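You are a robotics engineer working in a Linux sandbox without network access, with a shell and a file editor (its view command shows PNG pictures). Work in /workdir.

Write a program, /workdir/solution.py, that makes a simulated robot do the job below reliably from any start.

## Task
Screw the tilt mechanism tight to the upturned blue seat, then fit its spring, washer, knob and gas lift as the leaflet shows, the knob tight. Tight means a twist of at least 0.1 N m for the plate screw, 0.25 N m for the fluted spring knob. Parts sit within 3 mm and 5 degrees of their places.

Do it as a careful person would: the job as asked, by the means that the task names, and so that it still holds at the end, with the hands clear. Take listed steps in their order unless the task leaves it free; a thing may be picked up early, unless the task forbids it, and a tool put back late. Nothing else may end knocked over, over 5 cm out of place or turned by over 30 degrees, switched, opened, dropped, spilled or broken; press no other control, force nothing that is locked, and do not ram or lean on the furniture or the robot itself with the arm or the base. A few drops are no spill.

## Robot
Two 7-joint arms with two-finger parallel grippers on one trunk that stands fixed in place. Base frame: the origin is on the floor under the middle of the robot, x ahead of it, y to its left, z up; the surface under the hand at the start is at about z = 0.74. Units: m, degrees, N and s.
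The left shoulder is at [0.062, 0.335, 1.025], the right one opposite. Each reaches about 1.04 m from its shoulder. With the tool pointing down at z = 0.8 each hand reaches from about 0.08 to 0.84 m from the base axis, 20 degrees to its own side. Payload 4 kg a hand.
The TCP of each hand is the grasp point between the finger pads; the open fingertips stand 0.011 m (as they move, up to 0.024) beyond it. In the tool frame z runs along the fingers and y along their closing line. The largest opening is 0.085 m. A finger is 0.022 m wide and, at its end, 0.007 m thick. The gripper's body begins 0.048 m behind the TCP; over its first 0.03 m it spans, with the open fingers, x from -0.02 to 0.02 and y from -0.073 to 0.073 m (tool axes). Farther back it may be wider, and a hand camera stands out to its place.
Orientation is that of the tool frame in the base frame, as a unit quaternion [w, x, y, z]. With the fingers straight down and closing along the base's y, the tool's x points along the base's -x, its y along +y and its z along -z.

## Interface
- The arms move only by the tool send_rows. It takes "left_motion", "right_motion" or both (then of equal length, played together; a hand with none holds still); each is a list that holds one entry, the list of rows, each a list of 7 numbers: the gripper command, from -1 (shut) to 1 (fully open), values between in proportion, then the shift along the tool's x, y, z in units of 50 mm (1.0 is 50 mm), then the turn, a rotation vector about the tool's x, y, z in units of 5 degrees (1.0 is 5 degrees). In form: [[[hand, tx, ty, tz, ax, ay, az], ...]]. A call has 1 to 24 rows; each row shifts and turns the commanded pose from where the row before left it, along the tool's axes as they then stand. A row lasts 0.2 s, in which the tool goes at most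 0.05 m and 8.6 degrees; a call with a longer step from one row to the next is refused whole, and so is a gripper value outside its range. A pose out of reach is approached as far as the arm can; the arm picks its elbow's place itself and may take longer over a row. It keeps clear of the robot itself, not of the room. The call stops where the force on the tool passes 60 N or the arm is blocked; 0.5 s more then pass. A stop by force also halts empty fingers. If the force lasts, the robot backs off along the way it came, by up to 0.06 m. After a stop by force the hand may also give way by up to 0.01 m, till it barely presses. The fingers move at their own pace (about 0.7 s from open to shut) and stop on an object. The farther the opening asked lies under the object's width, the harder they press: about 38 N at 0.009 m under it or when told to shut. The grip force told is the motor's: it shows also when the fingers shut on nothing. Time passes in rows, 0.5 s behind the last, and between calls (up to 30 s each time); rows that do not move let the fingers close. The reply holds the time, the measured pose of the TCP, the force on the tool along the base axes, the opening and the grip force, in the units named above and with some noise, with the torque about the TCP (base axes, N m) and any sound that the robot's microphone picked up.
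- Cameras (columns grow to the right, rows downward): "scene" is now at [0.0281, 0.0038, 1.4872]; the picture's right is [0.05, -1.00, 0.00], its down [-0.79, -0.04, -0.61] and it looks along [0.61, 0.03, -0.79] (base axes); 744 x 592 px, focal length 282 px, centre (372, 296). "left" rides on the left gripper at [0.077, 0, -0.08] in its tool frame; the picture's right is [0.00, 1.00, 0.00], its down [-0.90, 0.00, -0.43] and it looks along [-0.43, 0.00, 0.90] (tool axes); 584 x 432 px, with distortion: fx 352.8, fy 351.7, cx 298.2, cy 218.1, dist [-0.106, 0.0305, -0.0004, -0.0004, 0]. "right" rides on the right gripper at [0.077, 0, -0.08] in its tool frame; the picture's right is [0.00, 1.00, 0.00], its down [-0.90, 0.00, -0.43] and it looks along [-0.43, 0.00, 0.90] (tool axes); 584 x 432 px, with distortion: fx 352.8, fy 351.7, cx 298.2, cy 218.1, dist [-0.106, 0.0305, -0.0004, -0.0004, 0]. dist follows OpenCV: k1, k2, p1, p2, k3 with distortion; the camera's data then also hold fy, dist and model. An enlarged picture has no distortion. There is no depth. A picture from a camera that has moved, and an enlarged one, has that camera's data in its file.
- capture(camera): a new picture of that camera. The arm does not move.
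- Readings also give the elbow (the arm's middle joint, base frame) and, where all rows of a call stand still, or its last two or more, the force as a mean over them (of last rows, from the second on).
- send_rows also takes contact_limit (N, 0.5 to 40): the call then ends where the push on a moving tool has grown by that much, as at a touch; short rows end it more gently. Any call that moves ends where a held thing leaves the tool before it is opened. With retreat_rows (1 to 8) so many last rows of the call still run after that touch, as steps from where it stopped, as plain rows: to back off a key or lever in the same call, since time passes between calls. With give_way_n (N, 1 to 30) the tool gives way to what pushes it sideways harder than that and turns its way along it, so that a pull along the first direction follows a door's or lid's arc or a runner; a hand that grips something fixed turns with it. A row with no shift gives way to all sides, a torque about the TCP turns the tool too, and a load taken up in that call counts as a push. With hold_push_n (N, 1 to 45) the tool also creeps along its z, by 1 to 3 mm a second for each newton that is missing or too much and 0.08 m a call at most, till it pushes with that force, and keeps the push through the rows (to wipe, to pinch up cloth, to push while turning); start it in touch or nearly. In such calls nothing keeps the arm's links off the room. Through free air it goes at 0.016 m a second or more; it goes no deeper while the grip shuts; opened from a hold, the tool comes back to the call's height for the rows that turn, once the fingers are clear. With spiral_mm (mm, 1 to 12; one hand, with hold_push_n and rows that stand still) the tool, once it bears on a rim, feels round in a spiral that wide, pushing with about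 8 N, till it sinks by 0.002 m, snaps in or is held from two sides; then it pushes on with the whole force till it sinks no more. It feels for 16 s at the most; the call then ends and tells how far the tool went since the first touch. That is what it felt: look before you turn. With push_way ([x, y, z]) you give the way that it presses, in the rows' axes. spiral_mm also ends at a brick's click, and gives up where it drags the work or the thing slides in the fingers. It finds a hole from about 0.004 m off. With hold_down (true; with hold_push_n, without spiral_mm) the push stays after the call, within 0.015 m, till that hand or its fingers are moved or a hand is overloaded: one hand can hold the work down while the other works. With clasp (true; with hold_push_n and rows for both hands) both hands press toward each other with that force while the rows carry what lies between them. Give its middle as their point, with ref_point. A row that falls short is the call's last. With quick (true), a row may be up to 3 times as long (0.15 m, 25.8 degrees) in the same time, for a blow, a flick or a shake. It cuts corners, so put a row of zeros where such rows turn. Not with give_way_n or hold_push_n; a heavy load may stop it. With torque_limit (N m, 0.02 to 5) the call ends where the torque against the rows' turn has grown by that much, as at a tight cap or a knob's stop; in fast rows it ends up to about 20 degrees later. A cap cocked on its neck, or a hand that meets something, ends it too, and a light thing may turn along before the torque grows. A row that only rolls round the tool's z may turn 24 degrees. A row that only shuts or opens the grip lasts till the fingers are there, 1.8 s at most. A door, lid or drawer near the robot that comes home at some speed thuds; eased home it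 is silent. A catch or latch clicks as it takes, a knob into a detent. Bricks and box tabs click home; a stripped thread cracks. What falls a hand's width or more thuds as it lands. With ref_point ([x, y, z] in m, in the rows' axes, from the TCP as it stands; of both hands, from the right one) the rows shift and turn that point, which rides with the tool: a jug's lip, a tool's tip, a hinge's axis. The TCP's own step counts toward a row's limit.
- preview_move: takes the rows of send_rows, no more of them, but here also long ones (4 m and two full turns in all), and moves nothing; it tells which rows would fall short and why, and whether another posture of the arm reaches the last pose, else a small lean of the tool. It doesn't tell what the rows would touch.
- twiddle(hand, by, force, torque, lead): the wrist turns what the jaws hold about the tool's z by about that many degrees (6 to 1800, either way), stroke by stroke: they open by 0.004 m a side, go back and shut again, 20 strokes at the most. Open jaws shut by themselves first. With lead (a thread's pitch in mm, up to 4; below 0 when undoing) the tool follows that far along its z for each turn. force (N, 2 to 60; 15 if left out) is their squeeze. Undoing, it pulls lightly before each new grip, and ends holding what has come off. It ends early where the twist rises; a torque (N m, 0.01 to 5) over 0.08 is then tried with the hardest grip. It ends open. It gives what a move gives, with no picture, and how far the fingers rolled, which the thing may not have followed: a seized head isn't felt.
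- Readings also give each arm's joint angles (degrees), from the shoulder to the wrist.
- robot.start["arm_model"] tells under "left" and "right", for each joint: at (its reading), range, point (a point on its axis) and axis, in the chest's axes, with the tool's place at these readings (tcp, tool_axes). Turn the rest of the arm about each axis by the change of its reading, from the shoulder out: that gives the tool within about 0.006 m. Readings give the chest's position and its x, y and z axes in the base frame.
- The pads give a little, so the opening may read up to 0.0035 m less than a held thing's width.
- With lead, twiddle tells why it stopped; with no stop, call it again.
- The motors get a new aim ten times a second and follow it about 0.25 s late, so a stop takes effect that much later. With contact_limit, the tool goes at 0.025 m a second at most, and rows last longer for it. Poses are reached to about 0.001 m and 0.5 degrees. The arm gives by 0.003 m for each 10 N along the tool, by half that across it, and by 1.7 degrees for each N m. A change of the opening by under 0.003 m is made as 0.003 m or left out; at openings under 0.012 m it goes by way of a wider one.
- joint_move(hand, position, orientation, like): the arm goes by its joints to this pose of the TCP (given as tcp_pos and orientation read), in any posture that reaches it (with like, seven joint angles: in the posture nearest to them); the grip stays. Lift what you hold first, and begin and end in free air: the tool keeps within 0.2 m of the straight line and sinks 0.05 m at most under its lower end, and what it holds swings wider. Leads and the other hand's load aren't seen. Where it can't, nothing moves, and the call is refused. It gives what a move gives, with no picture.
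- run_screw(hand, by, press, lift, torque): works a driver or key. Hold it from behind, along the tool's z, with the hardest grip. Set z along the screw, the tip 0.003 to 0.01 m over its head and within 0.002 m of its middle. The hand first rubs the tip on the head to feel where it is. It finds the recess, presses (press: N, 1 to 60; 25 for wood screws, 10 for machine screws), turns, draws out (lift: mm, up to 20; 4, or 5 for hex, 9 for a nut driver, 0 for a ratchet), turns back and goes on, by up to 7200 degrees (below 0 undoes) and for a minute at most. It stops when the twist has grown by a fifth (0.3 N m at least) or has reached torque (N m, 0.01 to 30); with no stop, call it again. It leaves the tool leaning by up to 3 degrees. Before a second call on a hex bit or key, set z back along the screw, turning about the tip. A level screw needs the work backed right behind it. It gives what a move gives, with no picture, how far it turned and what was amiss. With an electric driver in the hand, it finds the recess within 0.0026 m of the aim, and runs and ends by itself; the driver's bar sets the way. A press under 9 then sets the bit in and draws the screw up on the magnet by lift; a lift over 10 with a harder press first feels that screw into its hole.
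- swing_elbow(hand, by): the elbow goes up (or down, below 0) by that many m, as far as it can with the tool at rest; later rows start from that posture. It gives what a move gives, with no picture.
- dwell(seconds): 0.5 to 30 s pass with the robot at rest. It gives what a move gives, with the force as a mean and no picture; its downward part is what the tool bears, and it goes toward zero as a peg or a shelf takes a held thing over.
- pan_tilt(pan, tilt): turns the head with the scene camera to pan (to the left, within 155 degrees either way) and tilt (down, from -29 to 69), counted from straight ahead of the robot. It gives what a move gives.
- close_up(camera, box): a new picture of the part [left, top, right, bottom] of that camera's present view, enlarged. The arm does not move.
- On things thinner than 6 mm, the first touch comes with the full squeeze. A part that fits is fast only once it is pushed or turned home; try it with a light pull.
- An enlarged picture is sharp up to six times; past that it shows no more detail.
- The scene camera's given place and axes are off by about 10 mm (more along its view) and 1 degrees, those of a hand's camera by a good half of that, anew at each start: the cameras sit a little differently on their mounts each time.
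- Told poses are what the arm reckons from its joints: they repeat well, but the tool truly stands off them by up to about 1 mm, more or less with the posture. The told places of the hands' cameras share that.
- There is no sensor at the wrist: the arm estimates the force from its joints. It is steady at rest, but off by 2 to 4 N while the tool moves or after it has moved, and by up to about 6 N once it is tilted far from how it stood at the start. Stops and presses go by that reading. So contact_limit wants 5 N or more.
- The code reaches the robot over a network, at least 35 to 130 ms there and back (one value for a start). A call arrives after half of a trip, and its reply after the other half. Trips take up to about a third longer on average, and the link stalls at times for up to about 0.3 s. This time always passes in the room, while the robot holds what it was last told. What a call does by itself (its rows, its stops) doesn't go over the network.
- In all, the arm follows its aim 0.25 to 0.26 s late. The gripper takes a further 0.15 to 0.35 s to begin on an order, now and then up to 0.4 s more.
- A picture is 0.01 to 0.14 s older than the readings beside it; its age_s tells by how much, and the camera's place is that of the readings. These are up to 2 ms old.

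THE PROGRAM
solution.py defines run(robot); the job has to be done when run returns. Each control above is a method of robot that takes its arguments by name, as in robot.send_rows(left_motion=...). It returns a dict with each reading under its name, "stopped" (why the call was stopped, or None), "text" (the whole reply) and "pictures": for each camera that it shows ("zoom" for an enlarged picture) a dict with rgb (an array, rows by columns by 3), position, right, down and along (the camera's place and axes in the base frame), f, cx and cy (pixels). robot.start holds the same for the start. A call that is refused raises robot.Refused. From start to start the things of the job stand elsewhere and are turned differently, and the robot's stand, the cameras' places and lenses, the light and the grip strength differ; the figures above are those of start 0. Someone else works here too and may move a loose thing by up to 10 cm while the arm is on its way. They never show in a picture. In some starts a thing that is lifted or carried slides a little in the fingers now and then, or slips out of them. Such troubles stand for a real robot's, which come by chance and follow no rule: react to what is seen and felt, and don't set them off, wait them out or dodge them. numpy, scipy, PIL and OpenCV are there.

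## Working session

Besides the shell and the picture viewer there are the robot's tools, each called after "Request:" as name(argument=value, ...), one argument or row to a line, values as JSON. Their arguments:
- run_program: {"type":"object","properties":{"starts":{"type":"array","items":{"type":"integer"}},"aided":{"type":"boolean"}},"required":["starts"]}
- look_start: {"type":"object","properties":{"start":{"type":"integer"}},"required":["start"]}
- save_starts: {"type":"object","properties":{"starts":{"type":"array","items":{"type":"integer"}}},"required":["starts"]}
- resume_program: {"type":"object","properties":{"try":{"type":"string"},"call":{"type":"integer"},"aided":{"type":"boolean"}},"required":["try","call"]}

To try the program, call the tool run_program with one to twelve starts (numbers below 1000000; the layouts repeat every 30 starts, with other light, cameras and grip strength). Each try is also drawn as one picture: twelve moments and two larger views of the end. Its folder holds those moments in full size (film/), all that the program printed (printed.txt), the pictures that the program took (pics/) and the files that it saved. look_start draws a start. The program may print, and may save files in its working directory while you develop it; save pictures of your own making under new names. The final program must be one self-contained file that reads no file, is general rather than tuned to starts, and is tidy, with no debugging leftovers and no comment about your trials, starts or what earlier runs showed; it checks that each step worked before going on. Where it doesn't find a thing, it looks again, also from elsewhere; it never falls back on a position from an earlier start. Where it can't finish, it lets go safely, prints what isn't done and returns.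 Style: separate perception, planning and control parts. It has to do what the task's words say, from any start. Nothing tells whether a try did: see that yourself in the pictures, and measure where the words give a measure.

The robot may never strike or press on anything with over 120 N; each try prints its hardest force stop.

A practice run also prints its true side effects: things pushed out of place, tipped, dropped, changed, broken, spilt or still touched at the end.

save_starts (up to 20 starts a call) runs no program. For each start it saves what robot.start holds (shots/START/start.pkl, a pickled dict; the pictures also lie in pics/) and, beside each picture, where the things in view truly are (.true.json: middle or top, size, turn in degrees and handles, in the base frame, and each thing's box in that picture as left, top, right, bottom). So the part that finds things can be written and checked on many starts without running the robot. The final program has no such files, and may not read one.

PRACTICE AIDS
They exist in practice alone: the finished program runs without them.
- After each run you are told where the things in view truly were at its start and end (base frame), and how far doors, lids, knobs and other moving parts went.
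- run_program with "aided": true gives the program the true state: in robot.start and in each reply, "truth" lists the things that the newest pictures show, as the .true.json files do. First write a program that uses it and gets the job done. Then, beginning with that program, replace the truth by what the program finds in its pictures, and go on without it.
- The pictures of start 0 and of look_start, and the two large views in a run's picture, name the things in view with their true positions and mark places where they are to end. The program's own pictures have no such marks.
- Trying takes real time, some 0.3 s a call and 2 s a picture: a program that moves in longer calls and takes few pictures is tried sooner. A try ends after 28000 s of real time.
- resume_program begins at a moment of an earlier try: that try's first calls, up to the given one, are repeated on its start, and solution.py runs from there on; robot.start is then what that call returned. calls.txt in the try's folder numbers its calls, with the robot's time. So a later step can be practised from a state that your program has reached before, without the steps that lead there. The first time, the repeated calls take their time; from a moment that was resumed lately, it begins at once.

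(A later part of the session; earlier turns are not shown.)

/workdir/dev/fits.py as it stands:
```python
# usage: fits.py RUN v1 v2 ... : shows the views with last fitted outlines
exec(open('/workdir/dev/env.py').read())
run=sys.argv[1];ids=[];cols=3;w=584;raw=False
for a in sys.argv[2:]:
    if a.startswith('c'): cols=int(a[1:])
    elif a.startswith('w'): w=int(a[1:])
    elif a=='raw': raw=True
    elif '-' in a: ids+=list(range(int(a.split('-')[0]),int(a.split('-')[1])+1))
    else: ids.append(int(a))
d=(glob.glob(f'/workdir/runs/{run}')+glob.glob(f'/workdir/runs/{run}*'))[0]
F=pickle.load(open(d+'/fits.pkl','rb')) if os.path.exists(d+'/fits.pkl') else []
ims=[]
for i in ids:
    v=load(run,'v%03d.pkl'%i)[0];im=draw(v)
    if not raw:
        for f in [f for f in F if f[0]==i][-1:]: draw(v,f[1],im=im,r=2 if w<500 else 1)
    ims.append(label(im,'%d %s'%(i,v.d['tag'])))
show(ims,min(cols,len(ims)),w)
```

```bash
cd /workdir && sed -n '845,868p' runs/034_start1/trace.txt | cut -c1-200; grep -n "^8[4-6][0-9] " runs/034_start1/trace.txt | cut -c1-200; python3 dev/fits.py 034_start1 181-188 c4 w440; cat src/b3_models.py
```

```text
1596 1689.8 send_rows r 2  [586.3 -142.0 845.4] F [0.3, -1.2, -0.6] T [0.2, 0.02, -0.03] op [10.4] 
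1597 1691.5 send_rows r 2  [586.8 -143.0 836.7] F [-1.0, -2.0, 0.2] T [0.21, -0.18, -0.26] op [10.4] 
1598 1692.5 send_rows r 2  [586.4 -141.3 835.4] F [-1.4, -1.8, -0.2] T [0.1, -0.13, -0.27] op [10.4] 
1599 1693.5 send_rows r 2  [586.6 -142.7 836.7] F [-0.9, -2.3, -0.4] T [0.19, -0.05, -0.28] op [10.4] 
1600 1695.3 send_rows r 15 {'contact_limit': 5.0} [586.7 -142.7 834.8] F [1.1, -2.3, -0.5] T [0.41, -0.07, -0.02] op [10.4] stopped in row 6 (right hand): the force
1601 1697.0 send_rows r 12 {'contact_limit': 5.0} [586.7 -142.7 834.8] F [1.3, -2.5, -0.2] T [0.47, -0.01, -0.01] op [10.4] stopped in row 6 (right hand): the force
1602 1698.0 send_rows r 2  [587.1 -142.6 836.8] F [0.7, -2.2, -1.6] T [0.46, 0.03, -0.11] op [10.4] 
1603 1699.0 send_rows r 2  [588.1 -142.6 836.6] F [0.1, -1.2, -1.5] T [0.31, 0.0, -0.11] op [10.4] 
1604 1700.9 send_rows r 15 {'contact_limit': 5.0} [587.9 -142.4 834.7] F [0.5, -1.4, 0.4] T [0.23, -0.03, -0.01] op [10.4] stopped in row 7 (right hand): the force
1605 1702.5 send_rows r 12 {'contact_limit': 5.0} [588.1 -142.4 834.7] F [0.6, -1.3, 0.8] T [0.21, 0.05, 0.0] op [10.4] stopped in row 5 (right hand): the force
1606 1703.5 send_rows r 2  [587.2 -142.5 836.9] F [0.2, -0.2, -0.2] T [0.01, 0.07, -0.04] op [10.4] 
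1607 1704.5 send_rows r 2  [588.0 -140.4 837.1] F [0.9, -0.5, -1.1] T [0.16, 0.12, -0.09] op [10.4] 
1608 1705.5 send_rows r 2  [586.9 -140.5 836.6] F [0.8, -1.6, -0.1] T [0.25, 0.04, -0.11] op [10.4] 
1609 1707.7 send_rows r 15 {'contact_limit': 5.0} [587.1 -140.6 834.7] F [0.3, -0.9, 0.2] T [0.09, -0.05, -0.09] op [10.4] stopped in row 8 (right hand): the force
1610 1709.4 send_rows r 12 {'contact_limit': 5.0} [587.1 -140.7 834.7] F [0.2, -1.1, 0.3] T [0.1, -0.08, -0.1] op [10.4] stopped in row 6 (right hand): the force
1611 1710.4 send_rows r 2  [587.2 -140.7 836.8] F [0.2, -0.7, -0.8] T [0.16, -0.03, -0.08] op [10.4] 
1612 1711.3 send_rows r 2  [585.4 -141.0 836.8] F [-0.3, -1.4, -1.4] T [0.38, -0.09, -0.02] op [10.4] 
1613 1713.3 send_rows r 15 {'contact_limit': 5.0} [585.1 -141.0 834.7] F [-0.5, -1.6, 0.3] T [0.31, -0.08, -0.01] op [10.4] stopped in row 7 (right hand): the force
1614 1715.0 send_rows r 12 {'contact_limit': 5.0} [585.1 -141.1 834.7] F [-0.3, -1.6, -0.2] T [0.34, -0.06, 0.0] op [10.4] stopped in row 6 (right hand): the force
1615 1716.0 send_rows r 2  [585.4 -141.1 836.9] F [-0.7, -0.7, 0.0] T [0.09, -0.15, -0.2] op [10.4] 
1616 1717.0 send_rows r 2  [584.3 -141.0 836.7] F [-0.3, -0.1, 0.0] T [-0.04, -0.09, -0.15] op [10.4] 
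1617 1718.0 send_rows r 2  [585.2 -142.1 837.0] F [0.3, -0.2, 1.5] T [-0.04, -0.15, 0.05] op [10.4] 
1618 1720.1 send_rows r 15 {'contact_limit': 5.0} [585.3 -142.1 834.9] F [-0.4, -1.0, 2.1] T [0.03, -0.25, 0.04] op [10.4] stopped in row 8 (right hand): the force
1619 1721.8 send_rows r 12 {'contact_limit': 5.0} [585.3 -142.3 834.9] F [-0.2, -0.9, 1.8] T [0.02, -0.2, 0.08] op [10.4] stopped in row 5 (right hand): the force
499:840 953.1 send_rows r 1  [536.4 -489.7 765.8] F [1.8, 4.1, -1.1] T [-0.68, 0.32, -0.25] op [10.4] 
500:841 954.3 send_rows r 3  [536.6 -489.3 786.0] F [2.1, 4.2, -1.3] T [-0.47, 0.18, -0.49] op [10.4] 
501:844 955.9 send_rows r 4  [536.5 -489.4 865.9] F [2.5, 4.0, -1.4] T [-0.48, 0.48, -0.42] op [10.4] 
502:845 960.0 send_rows r 18  [566.6 -150.8 866.5] F [-0.4, -1.6, 0.5] T [0.23, -0.26, -0.11] op [10.4] 
503:846 961.0 send_rows r 2  [567.2 -150.7 845.6] F [-0.5, -0.7, 1.1] T [-0.15, -0.21, -0.14] op [10.4] 
504:848 962.3 send_rows r 3  [600.2 -130.5 846.0] F [-1.1, -0.8, 0.8] T [0.06, -0.39, -0.17] op [10.4] 
505:853 964.0 send_rows r 2  [585.5 -141.9 845.6] F [-0.4, 0.1, -0.2] T [0.11, -0.02, -0.12] op [10.4] 
506:854 965.0 send_rows r 2  [584.9 -141.6 835.9] F [0.7, -1.8, 0.8] T [0.07, -0.09, -0.24] op [10.4] 
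507:855 968.2 send_rows r 13 {'contact_limit': 5.0} [584.8 -141.7 825.1] F [-0.6, -1.4, 1.0] T [0.12, -0.15, -0.05] op [10.4] 
508:856 969.4 send_rows r 1  [584.9 -141.7 825.0] F [-0.4, -1.2, 1.1] T [0.08, -0.13, -0.02] op [20.4] 
509:857 970.8 send_rows r 4  [584.7 -141.7 860.2] F [-1.1, -1.9, -1.0] T [0.21, -0.2, -0.26] op [20.8] 
510:858 972.3 send_rows r 1  [584.7 -141.7 860.0] F [-1.1, -1.8, -1.0] T [0.21, -0.2, -0.26] op [85.2] 
511:861 973.5 send_rows r 2  [584.5 -142.4 886.4] F [-0.5, -0.4, -0.3] T [0.05, -0.17, -0.2] op [85.2] 
512:862 977.3 send_rows r 16  [551.2 -169.2 885.9] F [0.3, 0.7, -1.4] T [0.03, -0.03, -0.03] op [85.2] 
513:863 978.3 send_rows r 2  [550.8 -169.6 845.9] F [2.0, 1.6, -0.5] T [-0.05, 0.27, 0.03] op [85.2] 
514:865 979.8 send_rows r 4  [525.0 -104.1 845.7] F [1.9, 1.0, -0.3] T [-0.03, 0.17, 0.03] op [85.2] 
515:869 981.7 send_rows r 4  [568.0 -183.0 857.8] F [0.1, 0.7, -1.2] T [0.05, -0.04, 0.07] op [85.2] 


# ---- The kinds of things. Each has its frame's origin at its foot and z pointing up. ----

class Kind:
    """What is known of a kind of thing: its shape, its edges and its colours.

    details(eye) gives edges beyond those of the solids, all of which count unless edged says
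    which; marks lists (points, feature, weight) for a rough search by colour. A round thing may
    lean at any of the tilts, and lies on a flat at one of the rests; mask names a feature that
    gives its silhouette.
    """

    def __init__(self, name, shape, spacing, marks=(), details=None, edged=None, width=0.0,
                 tilts=(0,), rests=(0,), mask=None):
        self.name, self.shape, self.spacing, self.width = name, shape, spacing * MM, width * MM
        self.tilts, self.rests, self.mask = tilts, rests, mask
        self.marks = [(np.array(points) * MM, feature, weight) for points, feature, weight in marks]
        self.details, self.edged = details, shape if edged is None else edged
        self.skin = skin(shape, 2 * self.spacing)
        low, high = self.skin.min(0), self.skin.max(0)
        self.length, self.middle = high[2], level([0, 0], (low[2] + high[2]) / 2)
        self.radius = norm(self.skin - self.middle).max()

    def outline(self, eye):
        """The edges that are seen from an eye placed in the thing's own frame."""
        parts = [solid_edges(solid, eye, self.spacing) for solid in self.edged]
        parts += [self.details(eye)] if self.details else []
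        outline = np.vstack(parts)
        return outline[~hidden(self.shape, outline[:, :3], eye)]


def circle(radius, z, count=8):
    return [radius * heading(a) + z * UP for a in np.arange(count) * 360 / count]


def lattice(xs, ys, zs):
    return list(itertools.product(xs, ys, zs))


def face_rings(*rings, count=16):
    """Details that are circles about the axis, given as (radius, height) in mm."""
    return lambda eye: np.vstack([ring(z * MM * UP, radius * MM, count) for radius, z in rings])


PLATE_THICKNESS, KNOB_PITCH = 0.003, 0.00125
HOLES = np.array([[50, 87.5, 0], [72, -87.5, 0], [-50, 87.5, 0], [-72, -87.5, 0]]) * MM
PLATE_HALF = np.array([[61.5, 101.7], [63.5, 72.5], [39.5, 42.2], [39.5, -32.5],
                       [84.6, -72.2], [84.6, -101.7]]) * MM
RACK_HOLES = np.array(lattice([-75], (-66, -22, 22, 66), [9])) * MM
SOCKET_TOP, STUD_TOP = np.array([0, 35, 56]) * MM, np.array([0, -52.5, 98]) * MM


def hole_edges(eye, centre=np.zeros(3), count=10):
    """What is seen of a hole in the plate: all of its top and the far half of its foot."""
    return np.vstack([ring(centre + 2.7 * MM * UP, 0.004, 2 * count),
                      ring(centre + 0.3 * MM * UP, 0.004, count, 0, bearing(eye - centre) + 100, 160)])


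def all_hole_edges(eye, count=10):
    return np.vstack([hole_edges(eye, hole, count) for hole in HOLES])


def stud_edges(eye):
    return np.vstack([flanks(STUD_TOP, 0.004, 0.048, STUD_TOP[2] - 0.002, eye, 10),
                      ring(STUD_TOP, 0.003, 8, 0, bearing(eye - STUD_TOP) + 100, 160)])


def plate_edges(eye, count=10, spacing=0.006):
    parts = [all_hole_edges(eye, count)]
    corners = np.vstack([PLATE_HALF, PLATE_HALF[::-1] * [-1, 1]])
    for a, b in zip(corners, np.roll(corners, -1, 0)):
        facing = np.dot([a[1] - b[1], b[0] - a[0]], eye[:2] - a) > 0
        z = 0 if facing else PLATE_THICKNESS
        parts.append(line(level(a, z), level(b, z), int(norm(b - a) / spacing) + 1))
    return np.vstack(parts)


def mechanism_edges(eye):
    return np.vstack([plate_edges(eye, 4), stud_edges(eye),
                      ring(SOCKET_TOP, 0.0195, 12), ring(SOCKET_TOP, 0.0165, 12)])


def corner_edges(eye, hole, empty=True):
    """The plate's edges near a hole, and the hole itself if it is empty."""
    plate = plate_edges(eye, 0, 0.006 if empty else 0.002)
    return np.vstack([hole_edges(eye, hole, 10 * empty), plate[norm(plate[:, :3] - hole) < 0.026]])


def socket_edges(eye):
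    return np.vstack([ring(SOCKET_TOP, 0.0195, 24), ring(SOCKET_TOP, 0.0165, 24),
                      flanks(SOCKET_TOP, 0.0195, 0.034, 0.054, eye, 6)])


def head_edges(eye):
    """The bright top of an upright screw, seen steeply."""
    return ring(0.0228 * UP, 0.0054, 32, -1)


def bore_edges(centre=np.zeros(3), count=16):
    return ring(centre - 0.65 * MM * UP, 0.0034, count, 1)


def insert_edges(eye):
    return np.vstack([part for hole in HOLES for part in (ring(hole, 0.0068, 16), bore_edges(hole))])


def bit_edges(eye):
    return flanks(np.zeros(3), 0.9 * MM, 0.3 * MM, 6.5 * MM, eye, 8, 2.9 * MM)


def rack_edges(eye):
    return np.vstack([ring(hole, 3.15 * MM, 6, 1) for hole in RACK_HOLES])


NOTHING = joined()

SEAT = Kind(
    "seat", block(-174, 174, -192, 192, -55, -0.3, 100), 20,
    [(lattice((-120, 0, 120), (-140, -50, 50, 140), [0]), "grey", 1.0),
     (lattice([-172], (-100, -50, 0, 50), [-25]), "blue", 0.3),
     (lattice((-200, 200), (-90, 0, 90), [-30]) + lattice((-90, 0, 90), (-215, 215), [-30]),
      "grey", -0.6)],
    insert_edges, NOTHING)
MECHANISM = Kind(
    "tilt mechanism",
    joined(block(-63, 63, 70, 101.5, 0, 2.7), block(-39, 39, -72, 72, 0, 2.7),
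           block(-84, 84, -101.5, -70, 0, 2.7), block(-26, 26, -71, 67, 0, 28, 5),
           drum(19.3, 20, 55.8, 0, 35), drum(11.4, 20, 36, 0, -52.5),
           drum(3.8, 20, 97.8, 0, -52.5), block(26, 125, 32, 42, 10, 34),
           block(118, 166, 21, 53, 18, 38)), 6,
    [(lattice((-50, 0, 50), [88], [3]) + lattice((-70, -30, 30, 70), [-85], [3])
      + lattice((-25, 25), (-40, 0, 40), [15]) + [[142, 37, 32]], "black", 1.0),
     (lattice((-65, 65), (-15, 15), [0]) + lattice((-40, 40), (-113, 113), [0])
      + [[-100, -85, 0], [100, -85, 0], [-80, 88, 0], [80, 88, 0]], "black", -1.0)],
    mechanism_edges, NOTHING, width=58)
DECOYS = joined(MECHANISM.shape[[4, 5, 6]], *(drum(4, 0, 3, *hole[:2] / MM) for hole in HOLES))
PARTS_BOARD = Kind(
    "parts board",
    joined(block(-100, 100, -100, 100, -9, -0.5), block(-89.5, -60.5, -88, 88, -5, 8.7, 2),
           drum(10.5, -5, 8, -10, 60), drum(9, -5, 9, -10, -60), drum(3, -5, 18, -10, -60)), 10,
    [(lattice((-88, -45, 25, 88), (-88, -30, 30, 88), [0]), "brown", 1.0),
     (lattice((-115, 115), (-60, 0, 60), [-9]) + lattice((-60, 0, 60), (-115, 115), [-9]),
      "brown", -1.0)],
    rack_edges, block(-100, 100, -100, 100, -9, -0.5))
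DRIVER = Kind(
    "electric driver",
    joined(drum(0.5, 0, 8), drum(3, 7, 23), drum(3.2, 22, 95), drum(14, 97, 120),
           block(-17, 17, -21, 21, 112, 221, 5), block(-27, 17, -4, 4, 97, 107)), 5,
    [(lattice((-20, 20), (-12, 12), (130, 165, 205)), "blue", 1.0),
     (lattice([-26], [0], (99, 105)), "red", 0.7), (lattice([0], (-32, 32), (95, 110)), "red", -0.3),
     (lattice([-35], (-40, -10, 20), (15, 50)), "brown", 0.6),
     (lattice([-35], [70], (15, 40)), "brown", -0.3)],
    bit_edges, width=43)
GAS_LIFT = Kind(
    "gas lift", joined(drum(13.2, 0, 110), drum(24.5, 107.5, 245)), 6,
    [(circle(12, 115, 4) + circle(12, 175, 4) + circle(12, 235, 4), "black", 1.0),
     (circle(55, 130) + circle(55, 210) + circle(20, 290, 4) + circle(20, 45, 4), "black", -1.0)],
    width=50)
SCREW = Kind(
    "screw", joined(drum(2.1, 0, 3), drum(2.85, 1, 21), drum(5.45, 20, 22.9), drum(3.6, 21, 24)), 1.3,
    [(circle(3, 12, 4), "metal", 1.0), (circle(19, 12), "metal", -0.6)],
    width=11, tilts=(0, 17, 35, 52, 67, 82, 97, 112, 180), rests=(81.3, 180), mask="metal")
SPRING = Kind(
    "spring", joined(drum(14.6, 0, 41.5), drum(17, 2.3, 39.2)), 4,
    [(circle(12, 21), "metal", 0.8), (circle(9, 21), "white", -0.5),
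     (circle(36, 21), "metal", -0.8), (circle(36, 21), "white", 0.3)],
    face_rings((12, 0), (12, 41.5)), width=35, tilts=(0, 18, 36, 54, 72, 90), rests=(0, 90))
WASHER = Kind(
    "washer", drum(20.1, 0, 6.5), 3.5,
    [(circle(13, 6), "white", 1.0), (circle(27, 6), "white", -1.0)],
    face_rings((4.3, 0), (4.3, 6.5), count=12), width=40, tilts=(0, 14, 28, 45, 65))
KNOB = Kind(
    "knob", joined(drum(18.5, 0, 20), drum(25.8, 14.5, 44.3)), 4,
    [(circle(14, 28) + [[0, 0, 28]], "black", 1.0), (circle(42, 28), "black", -1.0)],
    face_rings((11.2, 44.4)), width=54, tilts=(0, 18, 54, 72, 90, 108, 162, 180), rests=(0, 180))

# How many there are of each small part, and how deep the tall things stand in their holders.
LOOSE_PARTS = {SCREW: 4, SPRING: 1, WASHER: 1, KNOB: 1}
HOLDERS = {DRIVER: 0.064, GAS_LIFT: 0.040}
# What stands round the things that are looked for, each in that thing's frame.
SURROUNDINGS = {
    SEAT: joined(block(210, 420, -220, 220, -55, 215), block(240, 500, -600, 600, -55, 70)),
    MECHANISM: block(-95, 235, -115, 115, -9, -0.5),
    GAS_LIFT: drum(26, 0, 40),
    DRIVER: joined(block(-37, 37, -140, 54, -6, 64), drum(18, 64, 192, 0, -86))}


class Thing:
    """One thing of a kind, where it was last seen."""

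    def __init__(self, kind, pose):
        self.kind, self.pose = kind, pose
        self.sure = self.fitted = False
        self.failed, self.moves = [], 0

    @property
    def shape(self):
        return moved(self.kind.shape, self.pose)

    @property
    def middle(self):
        return self.pose(self.kind.middle)
```

View /workdir/pics/s.png

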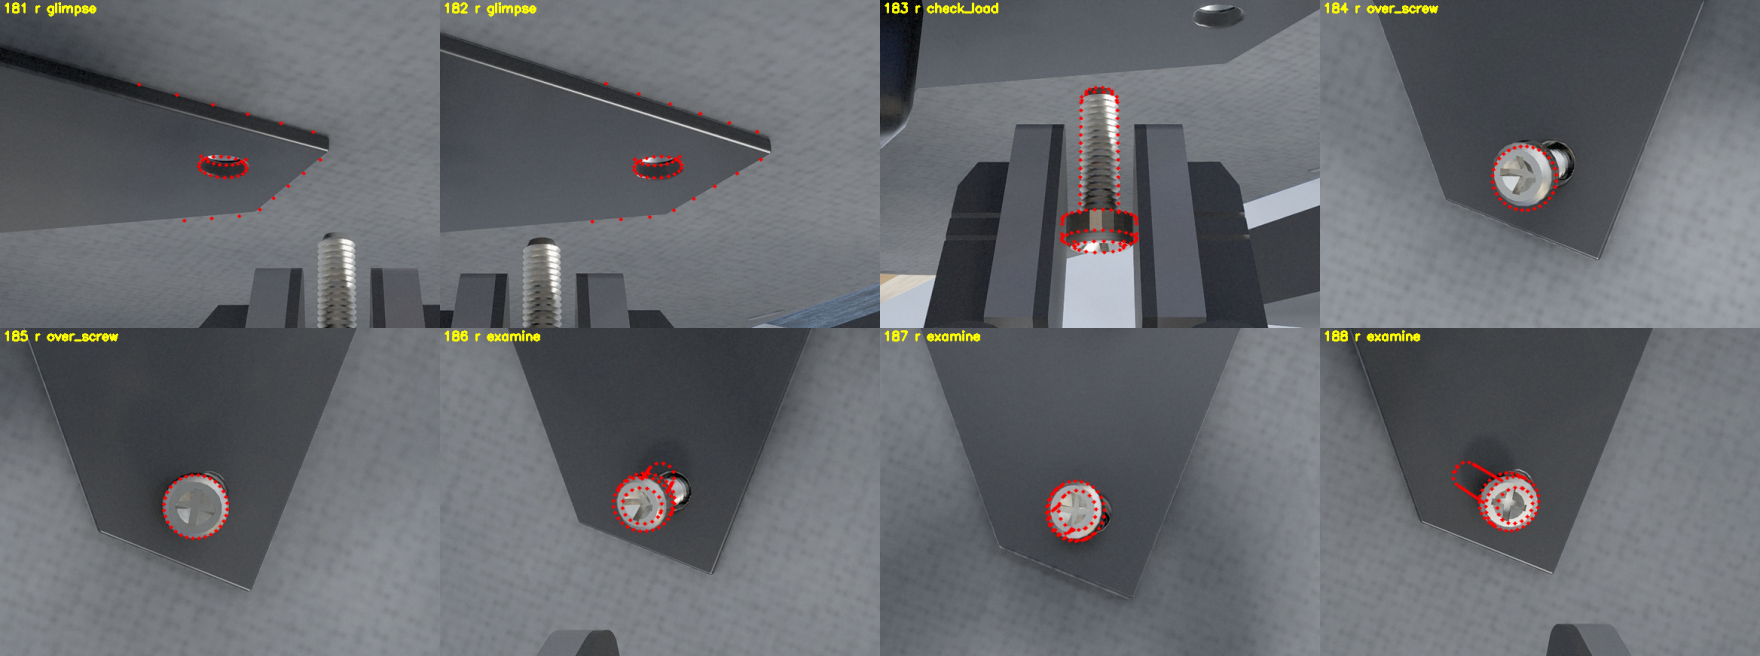

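```bash
cd /workdir && f() { grep -v "refused\|joint_move\|preview\|q 0.0" runs/034_start$1/out.txt | cut -c1-180; }; f 13 | sed -n '/Done: tightening/,$p' | head -40; echo; f 25 | grep -B7 "Mishap" | head -90
```

```text
1286 ## Done: tightening the knob. t=1649
1294 level gas lift v209-210 [768.7 399.5 749.0] -0.0 q 0.72 err [-0.3 0.5 0.5] tilt 0/0
1299  near take_standing v211-211 [-2.5 2.3 -0.6] q 0.72
1304  took gas lift op [49.3] off [0.1 0.3 0.9] F [-0.7  1.1 -0.2]
1314  near find_socket v212-213 [0.6 -3.2 0.2] q 0.66
1315  held gas lift v214-214 foot [4.2 -1.4 -1.0] turn 2.0 q 0.73 err [-0.0 -0.5 -1.0] tilt 2/1
1326   lower to [818.2] foot [647.8 135.5 821.8] F [-0.8  0.3 -4.6]
1326   insert True taps 2  -8.3 -29.4 foot-mouth [0.0 0.2 -29.4]
1339  near proud v215-216 [-6.2 -2.1 7.7] q 0.40
1339 inspect gas lift [7.7] err [-5.0 1.4 8.2] tilt 0/0
1339 ## Mishap: the gas lift has not gone home. t=1716
1345 level gas lift v217-218 [676.2 134.2 830.7] -0.0 q 0.33 err [30.2 -0.8 8.2] tilt 0/0
1351 level gas lift v219-220 [640.7 136.6 830.7] -0.0 q 0.47 err [-5.3 1.6 8.2] tilt 0/0
1357  near take_standing v221-221 [4.3 0.2 -0.4] q 0.65
1364  took gas lift op [49.3] off [-0.2 0.3 0.3] F [1.2 1.3 2.5]
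1371  near find_socket v222-223 [0.9 -3.2 0.2] q 0.65
1372  held gas lift v224-224 foot [1.0 2.2 -0.0] turn 1.0 q 0.50 err [-5.2 0.0 7.9] tilt 1/1
1380 ## Mishap: the left arm fell short by 5 mm. t=1749
1388  near find_socket v225-226 [0.2 -3.3 0.6] q 0.67
1389  held gas lift v227-227 foot [4.7 -0.0 3.1] turn 1.8 q 0.47 err [-4.4 -0.1 10.4] tilt 2/2
1397 ## Mishap: the left arm fell short by 7 mm. t=1762
1405  near find_socket v228-229 [0.6 -3.0 0.4] q 0.67
1406  held gas lift v230-230 foot [1.1 0.7 0.2] turn 0.5 q 0.47 err [-4.8 0.3 10.5] tilt 3/4
1414 ## Mishap: the left arm fell short by 7 mm. t=1777
1422  near find_socket v231-232 [1.0 -3.4 -0.4] q 0.67
1423  held gas lift v233-233 foot [0.5 0.2 -0.0] turn 0.2 q 0.45 err [-4.7 -0.6 9.6] tilt 3/6
1431 ## Mishap: the left arm fell short by 8 mm. t=1789
1433 ## Gave up: the left arm fell short by 8 mm. Not done: fitting the gas lift. t=1791
1438  held gas lift v234-234 foot [2.2 -4.0 2.0] turn 1.8 q 0.53 err [-3.5 2.4 11.0] tilt 5/6
1443   lower to [827.7] foot [640.5 136.9 862.8] F [ 0.1  1.5 -3. ]
1448   lower to [827.7] foot [642.2 136.4 862.9] F [-0.2 -0.3 -2.5]
1453   lower to [827.7] foot [642.5 138.5 835.0] F [ 2.1  1.2 -3.2]
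1453   insert True taps 6  -7.9 -8.0 -7.9 -7.9 -8.0 -35.7 foot-mouth [1.8 1.9 -35.7]

303  near find_hole v56-57 [0.1 -0.0 0.0] q 0.71
304  held screw v58-58 foot [0.3 -0.3 -0.3] turn 0.6 q 0.67 err [-0.2 0.4 0.6] tilt 1/2
311   lower to [789.2] foot [698.3 191.7 790.1] F [ 0.2 -1.4  1.4]
311   insert True taps 1  -7.6 foot-mouth [0.5 -0.0 -7.6]
322  near find_hole v59-60 [1.9 2.0 -0.0] q 0.67
322  near screw_height v59-60 [-2.3 -2.7 0.1] q 0.77
322 screw 0 None
322 ## Mishap: the screw does not stand in its hole. t=375
--
373   lower to [789.9] foot [695.4 193.2 788.9] F [-0.5 -1.1  1.2]
373   insert True taps 1  -9.5 foot-mouth [0.1 0.4 -9.5]
387  near find_hole v75-76 [-0.5 2.3 0.0] q 0.74
387  near screw_height v75-76 [-1.9 -1.7 -0.6] q 0.73
387 screw 0 [-12.6]
387 plan right screw [597.9 -334.9 745.1] final cost 3.4 -34 47 w [11.0]
396  near pick v77-77 [3.3 -0.4 -0.7] q 0.28
402 ## Mishap: the screw was missed. t=458
413 round screw v78-80 [589.5 -343.7 744.1] from [8.5 9.0 1.4] q 0.40 err [-0.5 -0.7 0.1] tilt 81/81
413 plan right screw [589.5 -343.7 744.1] final cost 3.8 -40 41 w [11.0]
420  near pick v81-81 [0.8 1.2 -0.7] q 0.44
427  took screw op [10.5] off [-0.2 0.9 0.1] F [-0.4  0.   3.2]
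441 ## Mishap: the right arm finds no way. t=494
--
993  near proud v143-144 [-1.3 -1.5 0.3] q 0.60
993 inspect knob [0.3] err [-0.0 0.7 -0.5] tilt 0/0
993 ## Done: tightening the knob. t=1325
1000 level gas lift v145-146 [728.9 383.6 749.0] -0.0 q 0.46 err [-24.1 -1.4 0.5] tilt 0/0
1006  near take_standing v147-147 [-4.2 -3.2 0.1] q 0.32
1013  took gas lift op [45.6] off [1.2 2.3 2.5] F [2.  3.2 2.2]
1014    send_rows stopped in row 8 (left hand): the held thing left the tool; the commanded pose is now the measured one []
1014 ## Mishap: the left arm was stopped: stopped in row 8 (left hand): the held thing left the tool; the commanded pose is now the measured one. t=1345
1026 level gas lift v148-149 [759.1 379.0 828.0] -45.1 q 0.11 err [5.1 66.0 176.5] tilt 0/95
1032 level gas lift v150-151 [812.1 356.2 828.0] -45.1 q 0.13 err [58.1 43.2 176.5] tilt 0/95
1038 level gas lift v152-153 [748.1 326.8 828.0] -45.1 q 0.19 err [-5.9 13.8 176.5] tilt 0/95
1044 level gas lift v154-155 [760.2 335.5 828.0] -45.1 q 0.15 err [6.2 22.5 176.5] tilt 0/95
1044 ## Mishap: the gas lift was not found. t=1368
1052 level gas lift v156-157 [756.9 379.4 828.0] -45.1 q 0.11 err [2.9 66.4 176.5] tilt 0/95
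1059 level gas lift v158-159 [799.9 367.4 828.0] -45.1 q 0.13 err [45.9 54.4 176.5] tilt 0/95
1065 level gas lift v160-161 [815.7 363.5 828.0] -45.1 q 0.14 err [61.7 50.5 176.5] tilt 0/95
1072 level gas lift v162-163 [752.5 330.0 828.0] -45.1 q 0.11 err [-1.5 17.0 176.5] tilt 0/95
1072 ## Mishap: the gas lift was not found. t=1385
1079 level gas lift v164-165 [759.3 377.6 828.0] -45.1 q 0.10 err [5.3 64.6 176.5] tilt 0/95
1085 level gas lift v166-167 [808.3 354.8 828.0] -45.1 q 0.13 err [54.3 41.8 176.5] tilt 0/95
1093 level gas lift v168-169 [814.7 363.7 828.0] -45.1 q 0.15 err [60.7 50.7 176.5] tilt 0/95
1100 level gas lift v170-171 [764.7 353.9 828.0] -45.1 q 0.12 err [10.7 40.9 176.5] tilt 0/95
1100 ## Mishap: the gas lift was not found. t=1413
1106 level gas lift v172-173 [759.3 379.2 828.0] -45.1 q 0.12 err [5.3 66.2 176.5] tilt 0/95
1112 level gas lift v174-175 [801.0 368.8 828.0] -45.1 q 0.12 err [47.0 55.8 176.5] tilt 0/95
1118 level gas lift v176-177 [811.0 362.2 828.0] -45.1 q 0.14 err [57.0 49.2 176.5] tilt 0/95
1124 level gas lift v178-179 [753.9 335.0 828.0] -45.1 q 0.15 err [-0.1 22.0 176.5] tilt 0/95
1124 ## Mishap: the gas lift was not found. t=1426
```

```bash
cd /workdir && f() { grep -v "refused\|joint_move\|preview\|q 0.0" runs/034_start$1/out.txt | cut -c1-180; }; f 28 | sed -n '/Done: finding the small/,$p' | head -90
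```

```text
668 ## Done: finding the small parts. t=748
668 plan right screw [549.4 -191.9 751.8] final cost 3.3 -34 47 w [11.0]
673  near pick v137-137 [1.7 1.1 0.6] q 0.50
680  took screw op [10.4] off [-0.4 0.3 0.0] F [ 0.  -0.3  2.2]
692  near find_hole v138-139 [0.3 1.5 -0.0] q 0.72
693  held screw v140-140 foot [0.0 0.3 -0.6] turn 0.6 q 0.57 err [0.2 0.6 -1.0] tilt 1/1
702   insert False taps 1  -2.4 foot-mouth [-0.4 0.5 12.1]
708  near find_hole v141-142 [-0.3 0.9 0.0] q 0.72
709  held screw v143-143 foot [0.1 0.1 -0.1] turn 0.2 q 0.57 err [0.6 0.6 -1.0] tilt 1/1
717   lower to [788.7] foot [575.5 17.0 790.6] F [-0.9 -0.4  3.7]
717   insert True taps 1  -6.6 foot-mouth [-0.0 -0.1 -6.6]
728  near find_hole v144-145 [-1.8 -0.2 -0.0] q 0.90
728  near screw_height v144-145 [0.2 -0.6 0.1] q 0.77
728 screw 3 [-11.9]
728 plan right screw [527.6 -171.9 752.7] rest cost 1.1 -6 -6 w [11.0]
736  near pick v146-146 [0.9 -0.1 0.2] q 0.55
743  took screw op [10.8] off [-0.2 -0.3 -0.1] F [-0.4  1.5  1.2]
757   set down, lowerings 1
766 round screw v147-149 [514.5 -409.2 743.7] from [1.1 -0.8 1.8] q 0.39 err [-0.5 0.8 -0.3] tilt 81/81
766 plan left screw [514.5 -409.2 743.7] final cost 3.1 -54 27 w [11.0]
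775  near pick v150-150 [1.5 -0.9 -0.6] q 0.53
780  took screw op [10.4] off [-0.6 0.4 0.8] F [-1.5  0.3  2.5]
792  near find_hole v151-152 [-0.5 0.2 -0.0] q 0.65
793  held screw v153-153 foot [-0.3 -0.1 -0.4] turn 0.2 q 0.62 err [1.2 0.7 1.4] tilt 0/0
798   lower to [790.0] foot [698.7 191.6 789.7] F [0.4 0.8 0.9]
798   insert True taps 1  -8.8 foot-mouth [1.3 0.2 -8.8]
809  near find_hole v154-155 [1.8 0.7 0.0] q 0.81
809  near screw_height v154-155 [-3.0 -0.2 0.1] q 0.75
809 screw 0 [-11.9]
809 plan right screw [520.3 -331.5 751.3] rest cost 1.3 -20 35 w [6.0]
817  near pick v156-156 [0.1 0.2 -0.5] q 0.65
824  took screw op [4.8] off [-0.3 0.9 0.0] F [-1.9 -0.3  0.2]
834   set down, lowerings 1
843 round screw v157-159 [521.6 -374.4 743.3] from [-6.0 -5.6 2.2] q 0.36 err [-1.4 0.6 -0.7] tilt 81/81
843 plan right screw [521.6 -374.4 743.3] final cost 3.5 -40 41 w [11.0]
849  near pick v160-160 [0.4 0.2 -1.0] q 0.50
854  took screw op [10.4] off [0.3 -0.3 -0.4] F [-0.4  1.5 -3.2]
864  near find_hole v161-162 [-1.1 -1.4 -0.0] q 0.60
865  held screw v163-163 foot [0.2 0.0 -0.4] turn 0.6 q 0.57 err [-0.6 0.5 -0.4] tilt 1/2
870   lower to [789.5] foot [718.4 15.4 789.7] F [ 0.2  1.2 -0.9]
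870   insert True taps 1  -8.3 foot-mouth [-0.2 0.5 -8.3]
884  near find_hole v164-165 [0.9 0.6 0.0] q 0.75
884  near screw_height v164-165 [8.2 8.2 -7.8] q 0.35
884 screw 1 None
884 ## Mishap: the screw does not stand in its hole. t=1043
894 round screw v166-168 [721.7 23.0 801.4] from [-3.2 -7.6 1.8] q 0.21 err [-7.3 -7.0 1.4] tilt 116/90
910 round screw v173-175 [727.6 29.4 797.8] from [-3.1 -2.1 4.9] q 0.45 err [-1.4 -0.6 -2.2] tilt 91/90
910 plan right screw [727.6 29.4 797.8] rest cost 3.0 19 29 w [11.0]
920  near pick v176-176 [1.6 0.7 0.9] q 0.63
926  took screw op [10.8] off [-0.3 0.4 0.1] F [-0.9  0.9 -0.2]
938   set down, lowerings 1
950 round screw v177-179 [529.4 -438.8 743.1] from [1.5 -0.7 2.4] q 0.36 err [-1.6 1.2 -0.9] tilt 81/82
950 plan right screw [529.4 -438.8 743.1] final cost 3.2 -40 41 w [11.0]
955  near pick v180-180 [1.8 1.4 -0.7] q 0.42
961  took screw op [10.8] off [0.6 0.1 -0.0] F [-0.5  0.6 -2. ]
971  near find_hole v181-182 [-1.1 -0.1 -0.0] q 0.59
972  held screw v183-183 foot [-0.5 0.3 -0.3] turn 1.0 q 0.57 err [-1.0 1.6 0.0] tilt 1/1
984   lower to [790.0] foot [719.3 16.2 789.6] F [-0.3 -0.1 -0.4]
984   insert True taps 1  -7.0 foot-mouth [0.5 0.2 -8.9]
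995  near find_hole v184-185 [1.1 0.5 0.0] q 0.82
995  near screw_height v184-185 [-2.0 -0.1 0.1] q 0.78
995 screw 1 [-11.9]
995 plan right screw [480.2 -125.3 751.7] rest cost 1.3 0 -6 w [6.0]
1005  near pick v186-186 [0.2 0.3 0.3] q 0.62
1012  took screw op [4.4] off [-0.8 -0.1 0.3] F [-1.   0.7  0. ]
1027   set down, lowerings 1
1040 round screw v187-189 [531.1 -437.9 743.2] from [0.1 -1.8 2.3] q 0.37 err [-0.9 1.1 -0.8] tilt 81/81
1040 plan right screw [531.1 -437.9 743.2] final cost 3.1 -46 35 w [11.0]
1045  near pick v190-190 [0.4 -0.5 -0.8] q 0.51
1052  took screw op [10.4] off [-0.4 -0.0 0.2] F [ 0.   1.3 -3. ]
1063  near find_hole v191-192 [-2.0 0.6 0.0] q 0.64
1064  held screw v193-193 foot [-0.1 -0.2 -0.4] turn 0.1 q 0.57 err [-1.7 0.1 0.1] tilt 0/0
1077 ## Mishap: the right arm finds no way. t=1303
1091   set down, lowerings 1
1104 round screw v194-196 [531.2 -437.6 743.0] from [0.3 -1.4 2.5] q 0.34 err [-1.8 1.4 -1.0] tilt 81/81
1104 plan right screw [531.2 -437.6 743.0] final cost 3.6 -40 41 w [11.0]
1109  near pick v197-197 [1.7 0.9 -1.0] q 0.38
1115  took screw op [10.4] off [-0.5 -0.3 0.2] F [-1.   1.8 -2.7]
1127  near find_hole v198-199 [-1.9 0.6 -0.0] q 0.63
1128  held screw v200-200 foot [0.3 0.0 -0.6] turn 0.5 q 0.58 err [-1.5 0.5 -0.1] tilt 0/1
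1142 ## Mishap: the right arm finds no way. t=1392
1153 ## While drawing back: the right arm finds no way. t=1396
1157    send_rows None ['heard: thud, thud']
2260 round screw v573-575 [584.5 -385.0 746.8] from [-3.4 -8.5 -1.8] q 0.29 err [8.5 -401.0 -48.2] tilt 4/0
2260 plan right screw [584.5 -385.0 746.8] final cost 1.6 16 15 w [11.0]
2267  near pick v576-576 [1.8 3.1 0.6] q 0.25
2267 ## Mishap: the screw is not where it was. t=2572
2280 round screw v577-579 [582.6 -378.0 752.3] from [1.9 -7.0 -6.8] q 0.23 err [6.6 -394.0 -42.7] tilt 110/0
2280 ## Mishap: no way was found to take the screw. t=2594
2280 ## Mishap: no way was found to take the screw. t=2594
```

```bash
cd /workdir && python3 dev/fits.py 034_start25 145-147 c3 w580 && cp pics/s.png pics/s1.png && python3 dev/fits.py 034_start13 215-220 c3 w580 && cp pics/s.png pics/s2.png; grep -h "level gas lift" runs/03[34]_start*/out.txt | awk '{print $(NF-7),$(NF-6),$(NF-5),$(NF-4),$(NF-3),$(NF-2)}' | head -50 | column -c 200; cat src/b1_view.py
```

```text
# ======================================================================================
# Perception
# ======================================================================================

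TONE = np.array([[1 / 3, 1 / 3, 1 / 3], [-1.0, 0.0, 1.0], [-0.5, 1.0, -0.5]], np.float32)


def camera_pose(picture):
    axes = np.column_stack([picture["right"], picture["down"], picture["along"]])
    return Pose(picture["position"], spin(rotvec(axes)))


def sample(image, uv):
    """Bilinear values of an image at pixel places of any shape."""
    flat = np.asarray(uv, np.float32).reshape(-1, 2)
    padded = np.concatenate([flat, np.zeros((-len(flat) % 1024, 2), np.float32)])
    values = cv2.remap(image, padded.reshape(-1, 1024, 2), None, cv2.INTER_LINEAR,
                       borderMode=cv2.BORDER_REPLICATE)
    return values.reshape(len(padded), -1)[:len(flat)].reshape(uv.shape[:-1] + image.shape[2:])


def ramp(values, zero, one):
    return np.clip((values - zero) / (one - zero), 0, 1)


def disc(radius):
    return cv2.getStructuringElement(cv2.MORPH_ELLIPSE, (2 * round(radius) + 1,) * 2)


class View:
    """An undistorted picture with the pose of its camera."""

    def __init__(self, picture, pose):
        self.rgb = np.asarray(picture["rgb"], np.float32)
        self.pose = pose
        self.f = picture["f"]
        self.centre = np.array([picture["cx"], picture["cy"]]) - 0.5
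        self.size = np.array(self.rgb.shape[1::-1])
        self.tone = np.log(self.rgb + 12.0) @ TONE.T
        self._slopes, self._features = {}, {}
        self.free = np.zeros(self.rgb.shape[:2], np.uint8)
        self.free[2:-2, 2:-2] = 1

    def without(self, shape):
        """The same view with whatever the shape covers left out."""
        view = copy.copy(self)
        view.free = self.free.copy()
        for solid in shape:
            corners = self.project(rims(solid)).clip(-20000, 20000)
            cv2.fillConvexPoly(view.free, cv2.convexHull(corners.astype(np.int32)), 0)
        return view

    @property
    def eye(self):
        return self.pose.p

    def project(self, points):
        local = (np.asarray(points) - self.pose.p) @ self.pose.R
        return self.centre + self.f * local[..., :2] / np.maximum(local[..., 2:], 1e-3)

    def ray(self, uv):
        xy = (np.asarray(uv, float) - self.centre) / self.f
        return unit(np.concatenate([xy, np.ones_like(xy[..., :1])], -1) @ self.pose.R.T)

    def at_height(self, uv, z):
        ray = self.ray(uv)
        return self.eye + ray * (z - self.eye[2]) / ray[..., 2:]

    def inside(self, uv):
        return sample(self.free, uv) > 0

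    def shows(self, points):
        return self.inside(self.project(points))

    def middle_of(self, points):
        """The middle of those of the points that are in view, or else of all."""
        shown = self.shows(points)
        return points[shown | ~shown.any()].mean(0)

    def pixels(self, length, point):
        """How many pixels a length spans at the point."""
        return self.f * length / max((np.asarray(point) - self.eye) @ self.pose.axis, 0.02)

    def slopes(self, blur):
        """The change of log colour across a step of that blur: rows, columns, colour by way."""
        blur = max(0.7, round(blur * 2) / 2)
        if blur not in self._slopes:
            soft = cv2.GaussianBlur(self.tone, (0, 0), blur)
            self._slopes[blur] = [cv2.Sobel(soft, cv2.CV_32F, dx, 1 - dx) * (blur * 2.5 / 8)
                                  for dx in (1, 0)]
        return self._slopes[blur]

    def contrast(self, uv, normal, signed, blur):
        """The step in log colour along the normals; signed ones count only dark to light."""
        gx, gy = self.slopes(blur)
        step = sample(gx, uv) * normal[..., :1] + sample(gy, uv) * normal[..., 1:]
        return np.where(signed, np.maximum(step[..., 0], 0), norm(step)) * self.inside(uv)

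    def weave(self, points):
        """The faint variations of brightness, as of cloth, at the points; nought out of view."""
        grain = self.pixels(0.3 * MM, points.reshape(-1, 3).mean(0))
        fine, coarse = (cv2.GaussianBlur(self.tone[..., 0], (0, 0), k * grain) for k in (1, 3))
        uv = self.project(points)
        return sample(np.clip(fine - coarse, -0.02, 0.02), uv) * self.inside(uv)

    def feature(self, name, point):
        """From 0 to 1 for each pixel, how much it looks as the name says."""
        if name not in self._features:
            self._features[name] = self._metal(point) if name == "metal" else self._colour(name)
        return self._features[name]

    def of_feature(self, name, point):
        """The same view with one feature for a picture."""
        view = copy.copy(self)
        view.tone, view._slopes = np.dstack([0.3 * self.feature(name, point)] * 3), {}
        return view

    def _colour(self, name):
        light, blue, green = cv2.split(cv2.GaussianBlur(self.tone, (0, 0), 1.0))
        shade = np.percentile(light, 90) - light
        neutral = ramp(np.abs(blue), 0.45, 0.25)
        return {"blue": ramp(blue, 0.45, 0.7), "brown": ramp(blue, -0.15, -0.75),
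                "red": ramp(green, -0.2, -0.4), "grey": neutral * ramp(shade, 0.3, 0.6),
                "black": neutral * ramp(shade, 0.7, 1.3),
                "white": 0.5 + 0.5 * np.tanh((blue - shade + 0.2) / 0.4)}[name]

    def _metal(self, point):
        """Patches that are crowded with crisp detail, as threads and coils are."""
        detail = cv2.GaussianBlur(self.tone, (0, 0), 1.0) - cv2.GaussianBlur(self.tone, (0, 0), 2.2)
        power = sum(cv2.Sobel(detail, cv2.CV_32F, dx, 1 - dx) ** 2 for dx in (0, 1))
        crisp = np.sqrt((power[..., 0] + 0.5 * power[..., 1]) * np.exp(self.tone[..., 0]))
        crisp = cv2.GaussianBlur(crisp, (0, 0), 0.8)
        gap, core = (disc(self.pixels(size * MM, point)) for size in (0.4, 1.5))
        masks = []
        for threshold in np.median(crisp) * np.array([2.1, 2.6, 3.2, 4.0]):
            mask = cv2.morphologyEx(np.uint8(crisp > threshold), cv2.MORPH_CLOSE, gap)
            mask = cv2.morphologyEx(np.uint8(ndimage.binary_fill_holes(mask)), cv2.MORPH_OPEN, core)
            masks.append(cv2.erode(mask, disc(3)))
        return np.mean(masks, 0, np.float32)


# An outline is an array with a row for each sample of a model's edges: its place, the edge's
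# direction, and the way toward the lighter side (zeros where either side may be lighter).

def edges(points, tangents, lighter=(0, 0, 0)):
    return np.hstack(np.broadcast_arrays(points, tangents, np.asarray(lighter, float)))


def line(a, b, count, lighter=(0, 0, 0)):
    a, b = np.array(a, float), np.array(b, float)
    return edges(a + ((np.arange(count) + 0.5) / count)[:, None] * (b - a), unit(b - a), lighter)


def ring(centre, radius, count, outward=0, start=0.0, span=360.0):
    """A circle about the z axis; outward is 1 where it is lighter outside, -1 inside."""
    a = np.radians(start + span * (np.arange(count) + 0.5) / count)
    radial = np.column_stack([np.cos(a), np.sin(a), 0 * a])
    return edges(np.asarray(centre) + radius * radial, np.cross(UP, radial), outward * radial)


def flanks(centre, radius, low, high, eye, count, top_radius=None):
    """The two contour lines of an upright cylinder or cone, as seen from the eye."""
    top_radius = radius if top_radius is None else top_radius
    offset = (eye - centre) * [1, 1, 0]
    at_eye = radius + (top_radius - radius) * (eye[2] - low) / (high - low)
    half = np.degrees(np.arccos(np.clip(at_eye / max(norm(offset), 1e-6), -1, 1)))
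    sides = [heading(bearing(offset) + s * half) for s in (1, -1)]
    return np.vstack([line(level(centre + radius * side, low),
                           level(centre + top_radius * side, high), count) for side in sides])


def solid_edges(solid, eye, spacing):
    """The rims and contour lines of one upright solid, hidden ones included."""
    middle, half, rounding = solid[:3], solid[12:15], solid[15]
    low, high = middle[2] - half[2], middle[2] + half[2]
    signs = np.array([[1, 1, 0], [-1, 1, 0], [-1, -1, 0], [1, -1, 0]])
    corners = middle + signs * (half - rounding)
    parts = [flanks(corner, rounding, low, high, eye, round(2 * half[2] / spacing))
             for corner in np.unique(corners.round(6), axis=0)]
    for z, k in itertools.product((low, high), range(4)):
        a, b = level(corners[k - 1], z), level(corners[k], z)
        out = rounding * heading(90 * k)
        parts.append(ring(b, rounding, round(rounding * np.pi / 2 / spacing), 0, 90 * k, 90))
        if norm(b - a) > spacing / 2:
            parts.append(line(a + out, b + out, round(norm(b - a) / spacing)))
    return np.vstack(parts)


def placed(outline, pose):
    return np.hstack([pose(outline[:, :3]), outline[:, 3:6] @ pose.R.T, outline[:, 6:] @ pose.R.T])


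def trace(view, outline):
    """An outline in the picture: places, normals toward the lighter side, and which are signed."""
    points = outline[..., :3]
    uv = view.project(points)
    tangent = view.project(points + 1e-4 * outline[..., 3:6]) - uv
    normal = tangent[..., ::-1] * [1, -1] / np.maximum(norm(tangent), 1e-9)[..., None]
    side = ((view.project(points + 1e-4 * outline[..., 6:]) - uv) * normal).sum(-1)
    return uv, normal * np.where(side < 0, -1, 1)[..., None], outline[..., 6:].any(-1)


def support(view, outline, blur, full=0.25):
    """From 0 to 1, how well the picture's edges bear out outlines (any leading shape)."""
    return np.tanh(view.contrast(*trace(view, outline), blur) / full).mean(-1)


def nearest_edges(view, outline, reach, full=0.25):
    """For each sample the clearest edge within reach (pixels): place, normal and weight."""
    uv, normal, signed = trace(view, outline)
    steps = np.linspace(-reach, reach, 2 * int(min(max(reach * 1.5, 4), 12)) + 1)
    places = uv[:, None] + steps[:, None] * normal[:, None]
    profile = view.contrast(places, normal[:, None], signed[:, None], reach / 5)
    peaks = (profile[:, 1:-1] >= profile[:, :-2]) & (profile[:, 1:-1] > profile[:, 2:])
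    merit = peaks * np.sqrt(profile[:, 1:-1]) * np.exp(-0.5 * (steps[1:-1] / reach) ** 2)
    best = merit.argmax(1) + 1
    a, b, c = (profile[np.arange(len(uv)), best + k] for k in (-1, 0, 1))
    fine = np.clip(0.5 * (a - c) / np.minimum(a - 2 * b + c, -1e-9), -0.5, 0.5)
    offset = steps[best] + fine * (steps[1] - steps[0])
    weight = np.tanh(b / full) * (merit.max(1) > 0)
    return uv + offset[:, None] * normal, normal, weight


def fit_outline(views, model, x, spread, reaches, full=0.25):
    """Moves the parameters x until model(x, view) lies on the pictures' edges.

    spread is how far each parameter may plausibly be off, reaches the search widths in metres.
    Returns the parameters and the share of the samples in view that ended on an edge.
    """
    guess, x, spread = np.array(x, float), np.array(x, float), np.array(spread, float)
    for reach in reaches:
        found = []
        for view in views:
            outline = model(x, view)
            width = max(view.pixels(reach, view.middle_of(outline[:, :3])), 2.0)
            found.append((view, width, *nearest_edges(view, outline, width, full)))

        def misses(x):
            return [((view.project(model(x, view)[:, :3]) - uv) * normal).sum(1) / (0.25 * width)
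                    for view, width, uv, normal, _ in found]

        weights = np.concatenate([item[4] for item in found])
        for _ in range(3):
            miss = np.concatenate(misses(x))
            slope = np.column_stack([(np.concatenate(misses(x + 1e-3 * step)) - miss) / 1e-3
                                     for step in np.diag(spread)])
            w = weights / (1 + miss ** 2)
            x = x - spread * np.linalg.solve(slope.T * w @ slope + np.eye(len(x)),
                                             slope.T @ (w * miss) + (x - guess) / spread)
    seen = np.concatenate([view.shows(model(x, view)[:, :3]) for view in views])
    hit = (np.abs(np.concatenate(misses(x))) < 1.5) & (weights > 0.2)
    return x, float((hit & seen).sum() / max(seen.sum(), 0.4 * len(seen)))
bash: column: command not found
```

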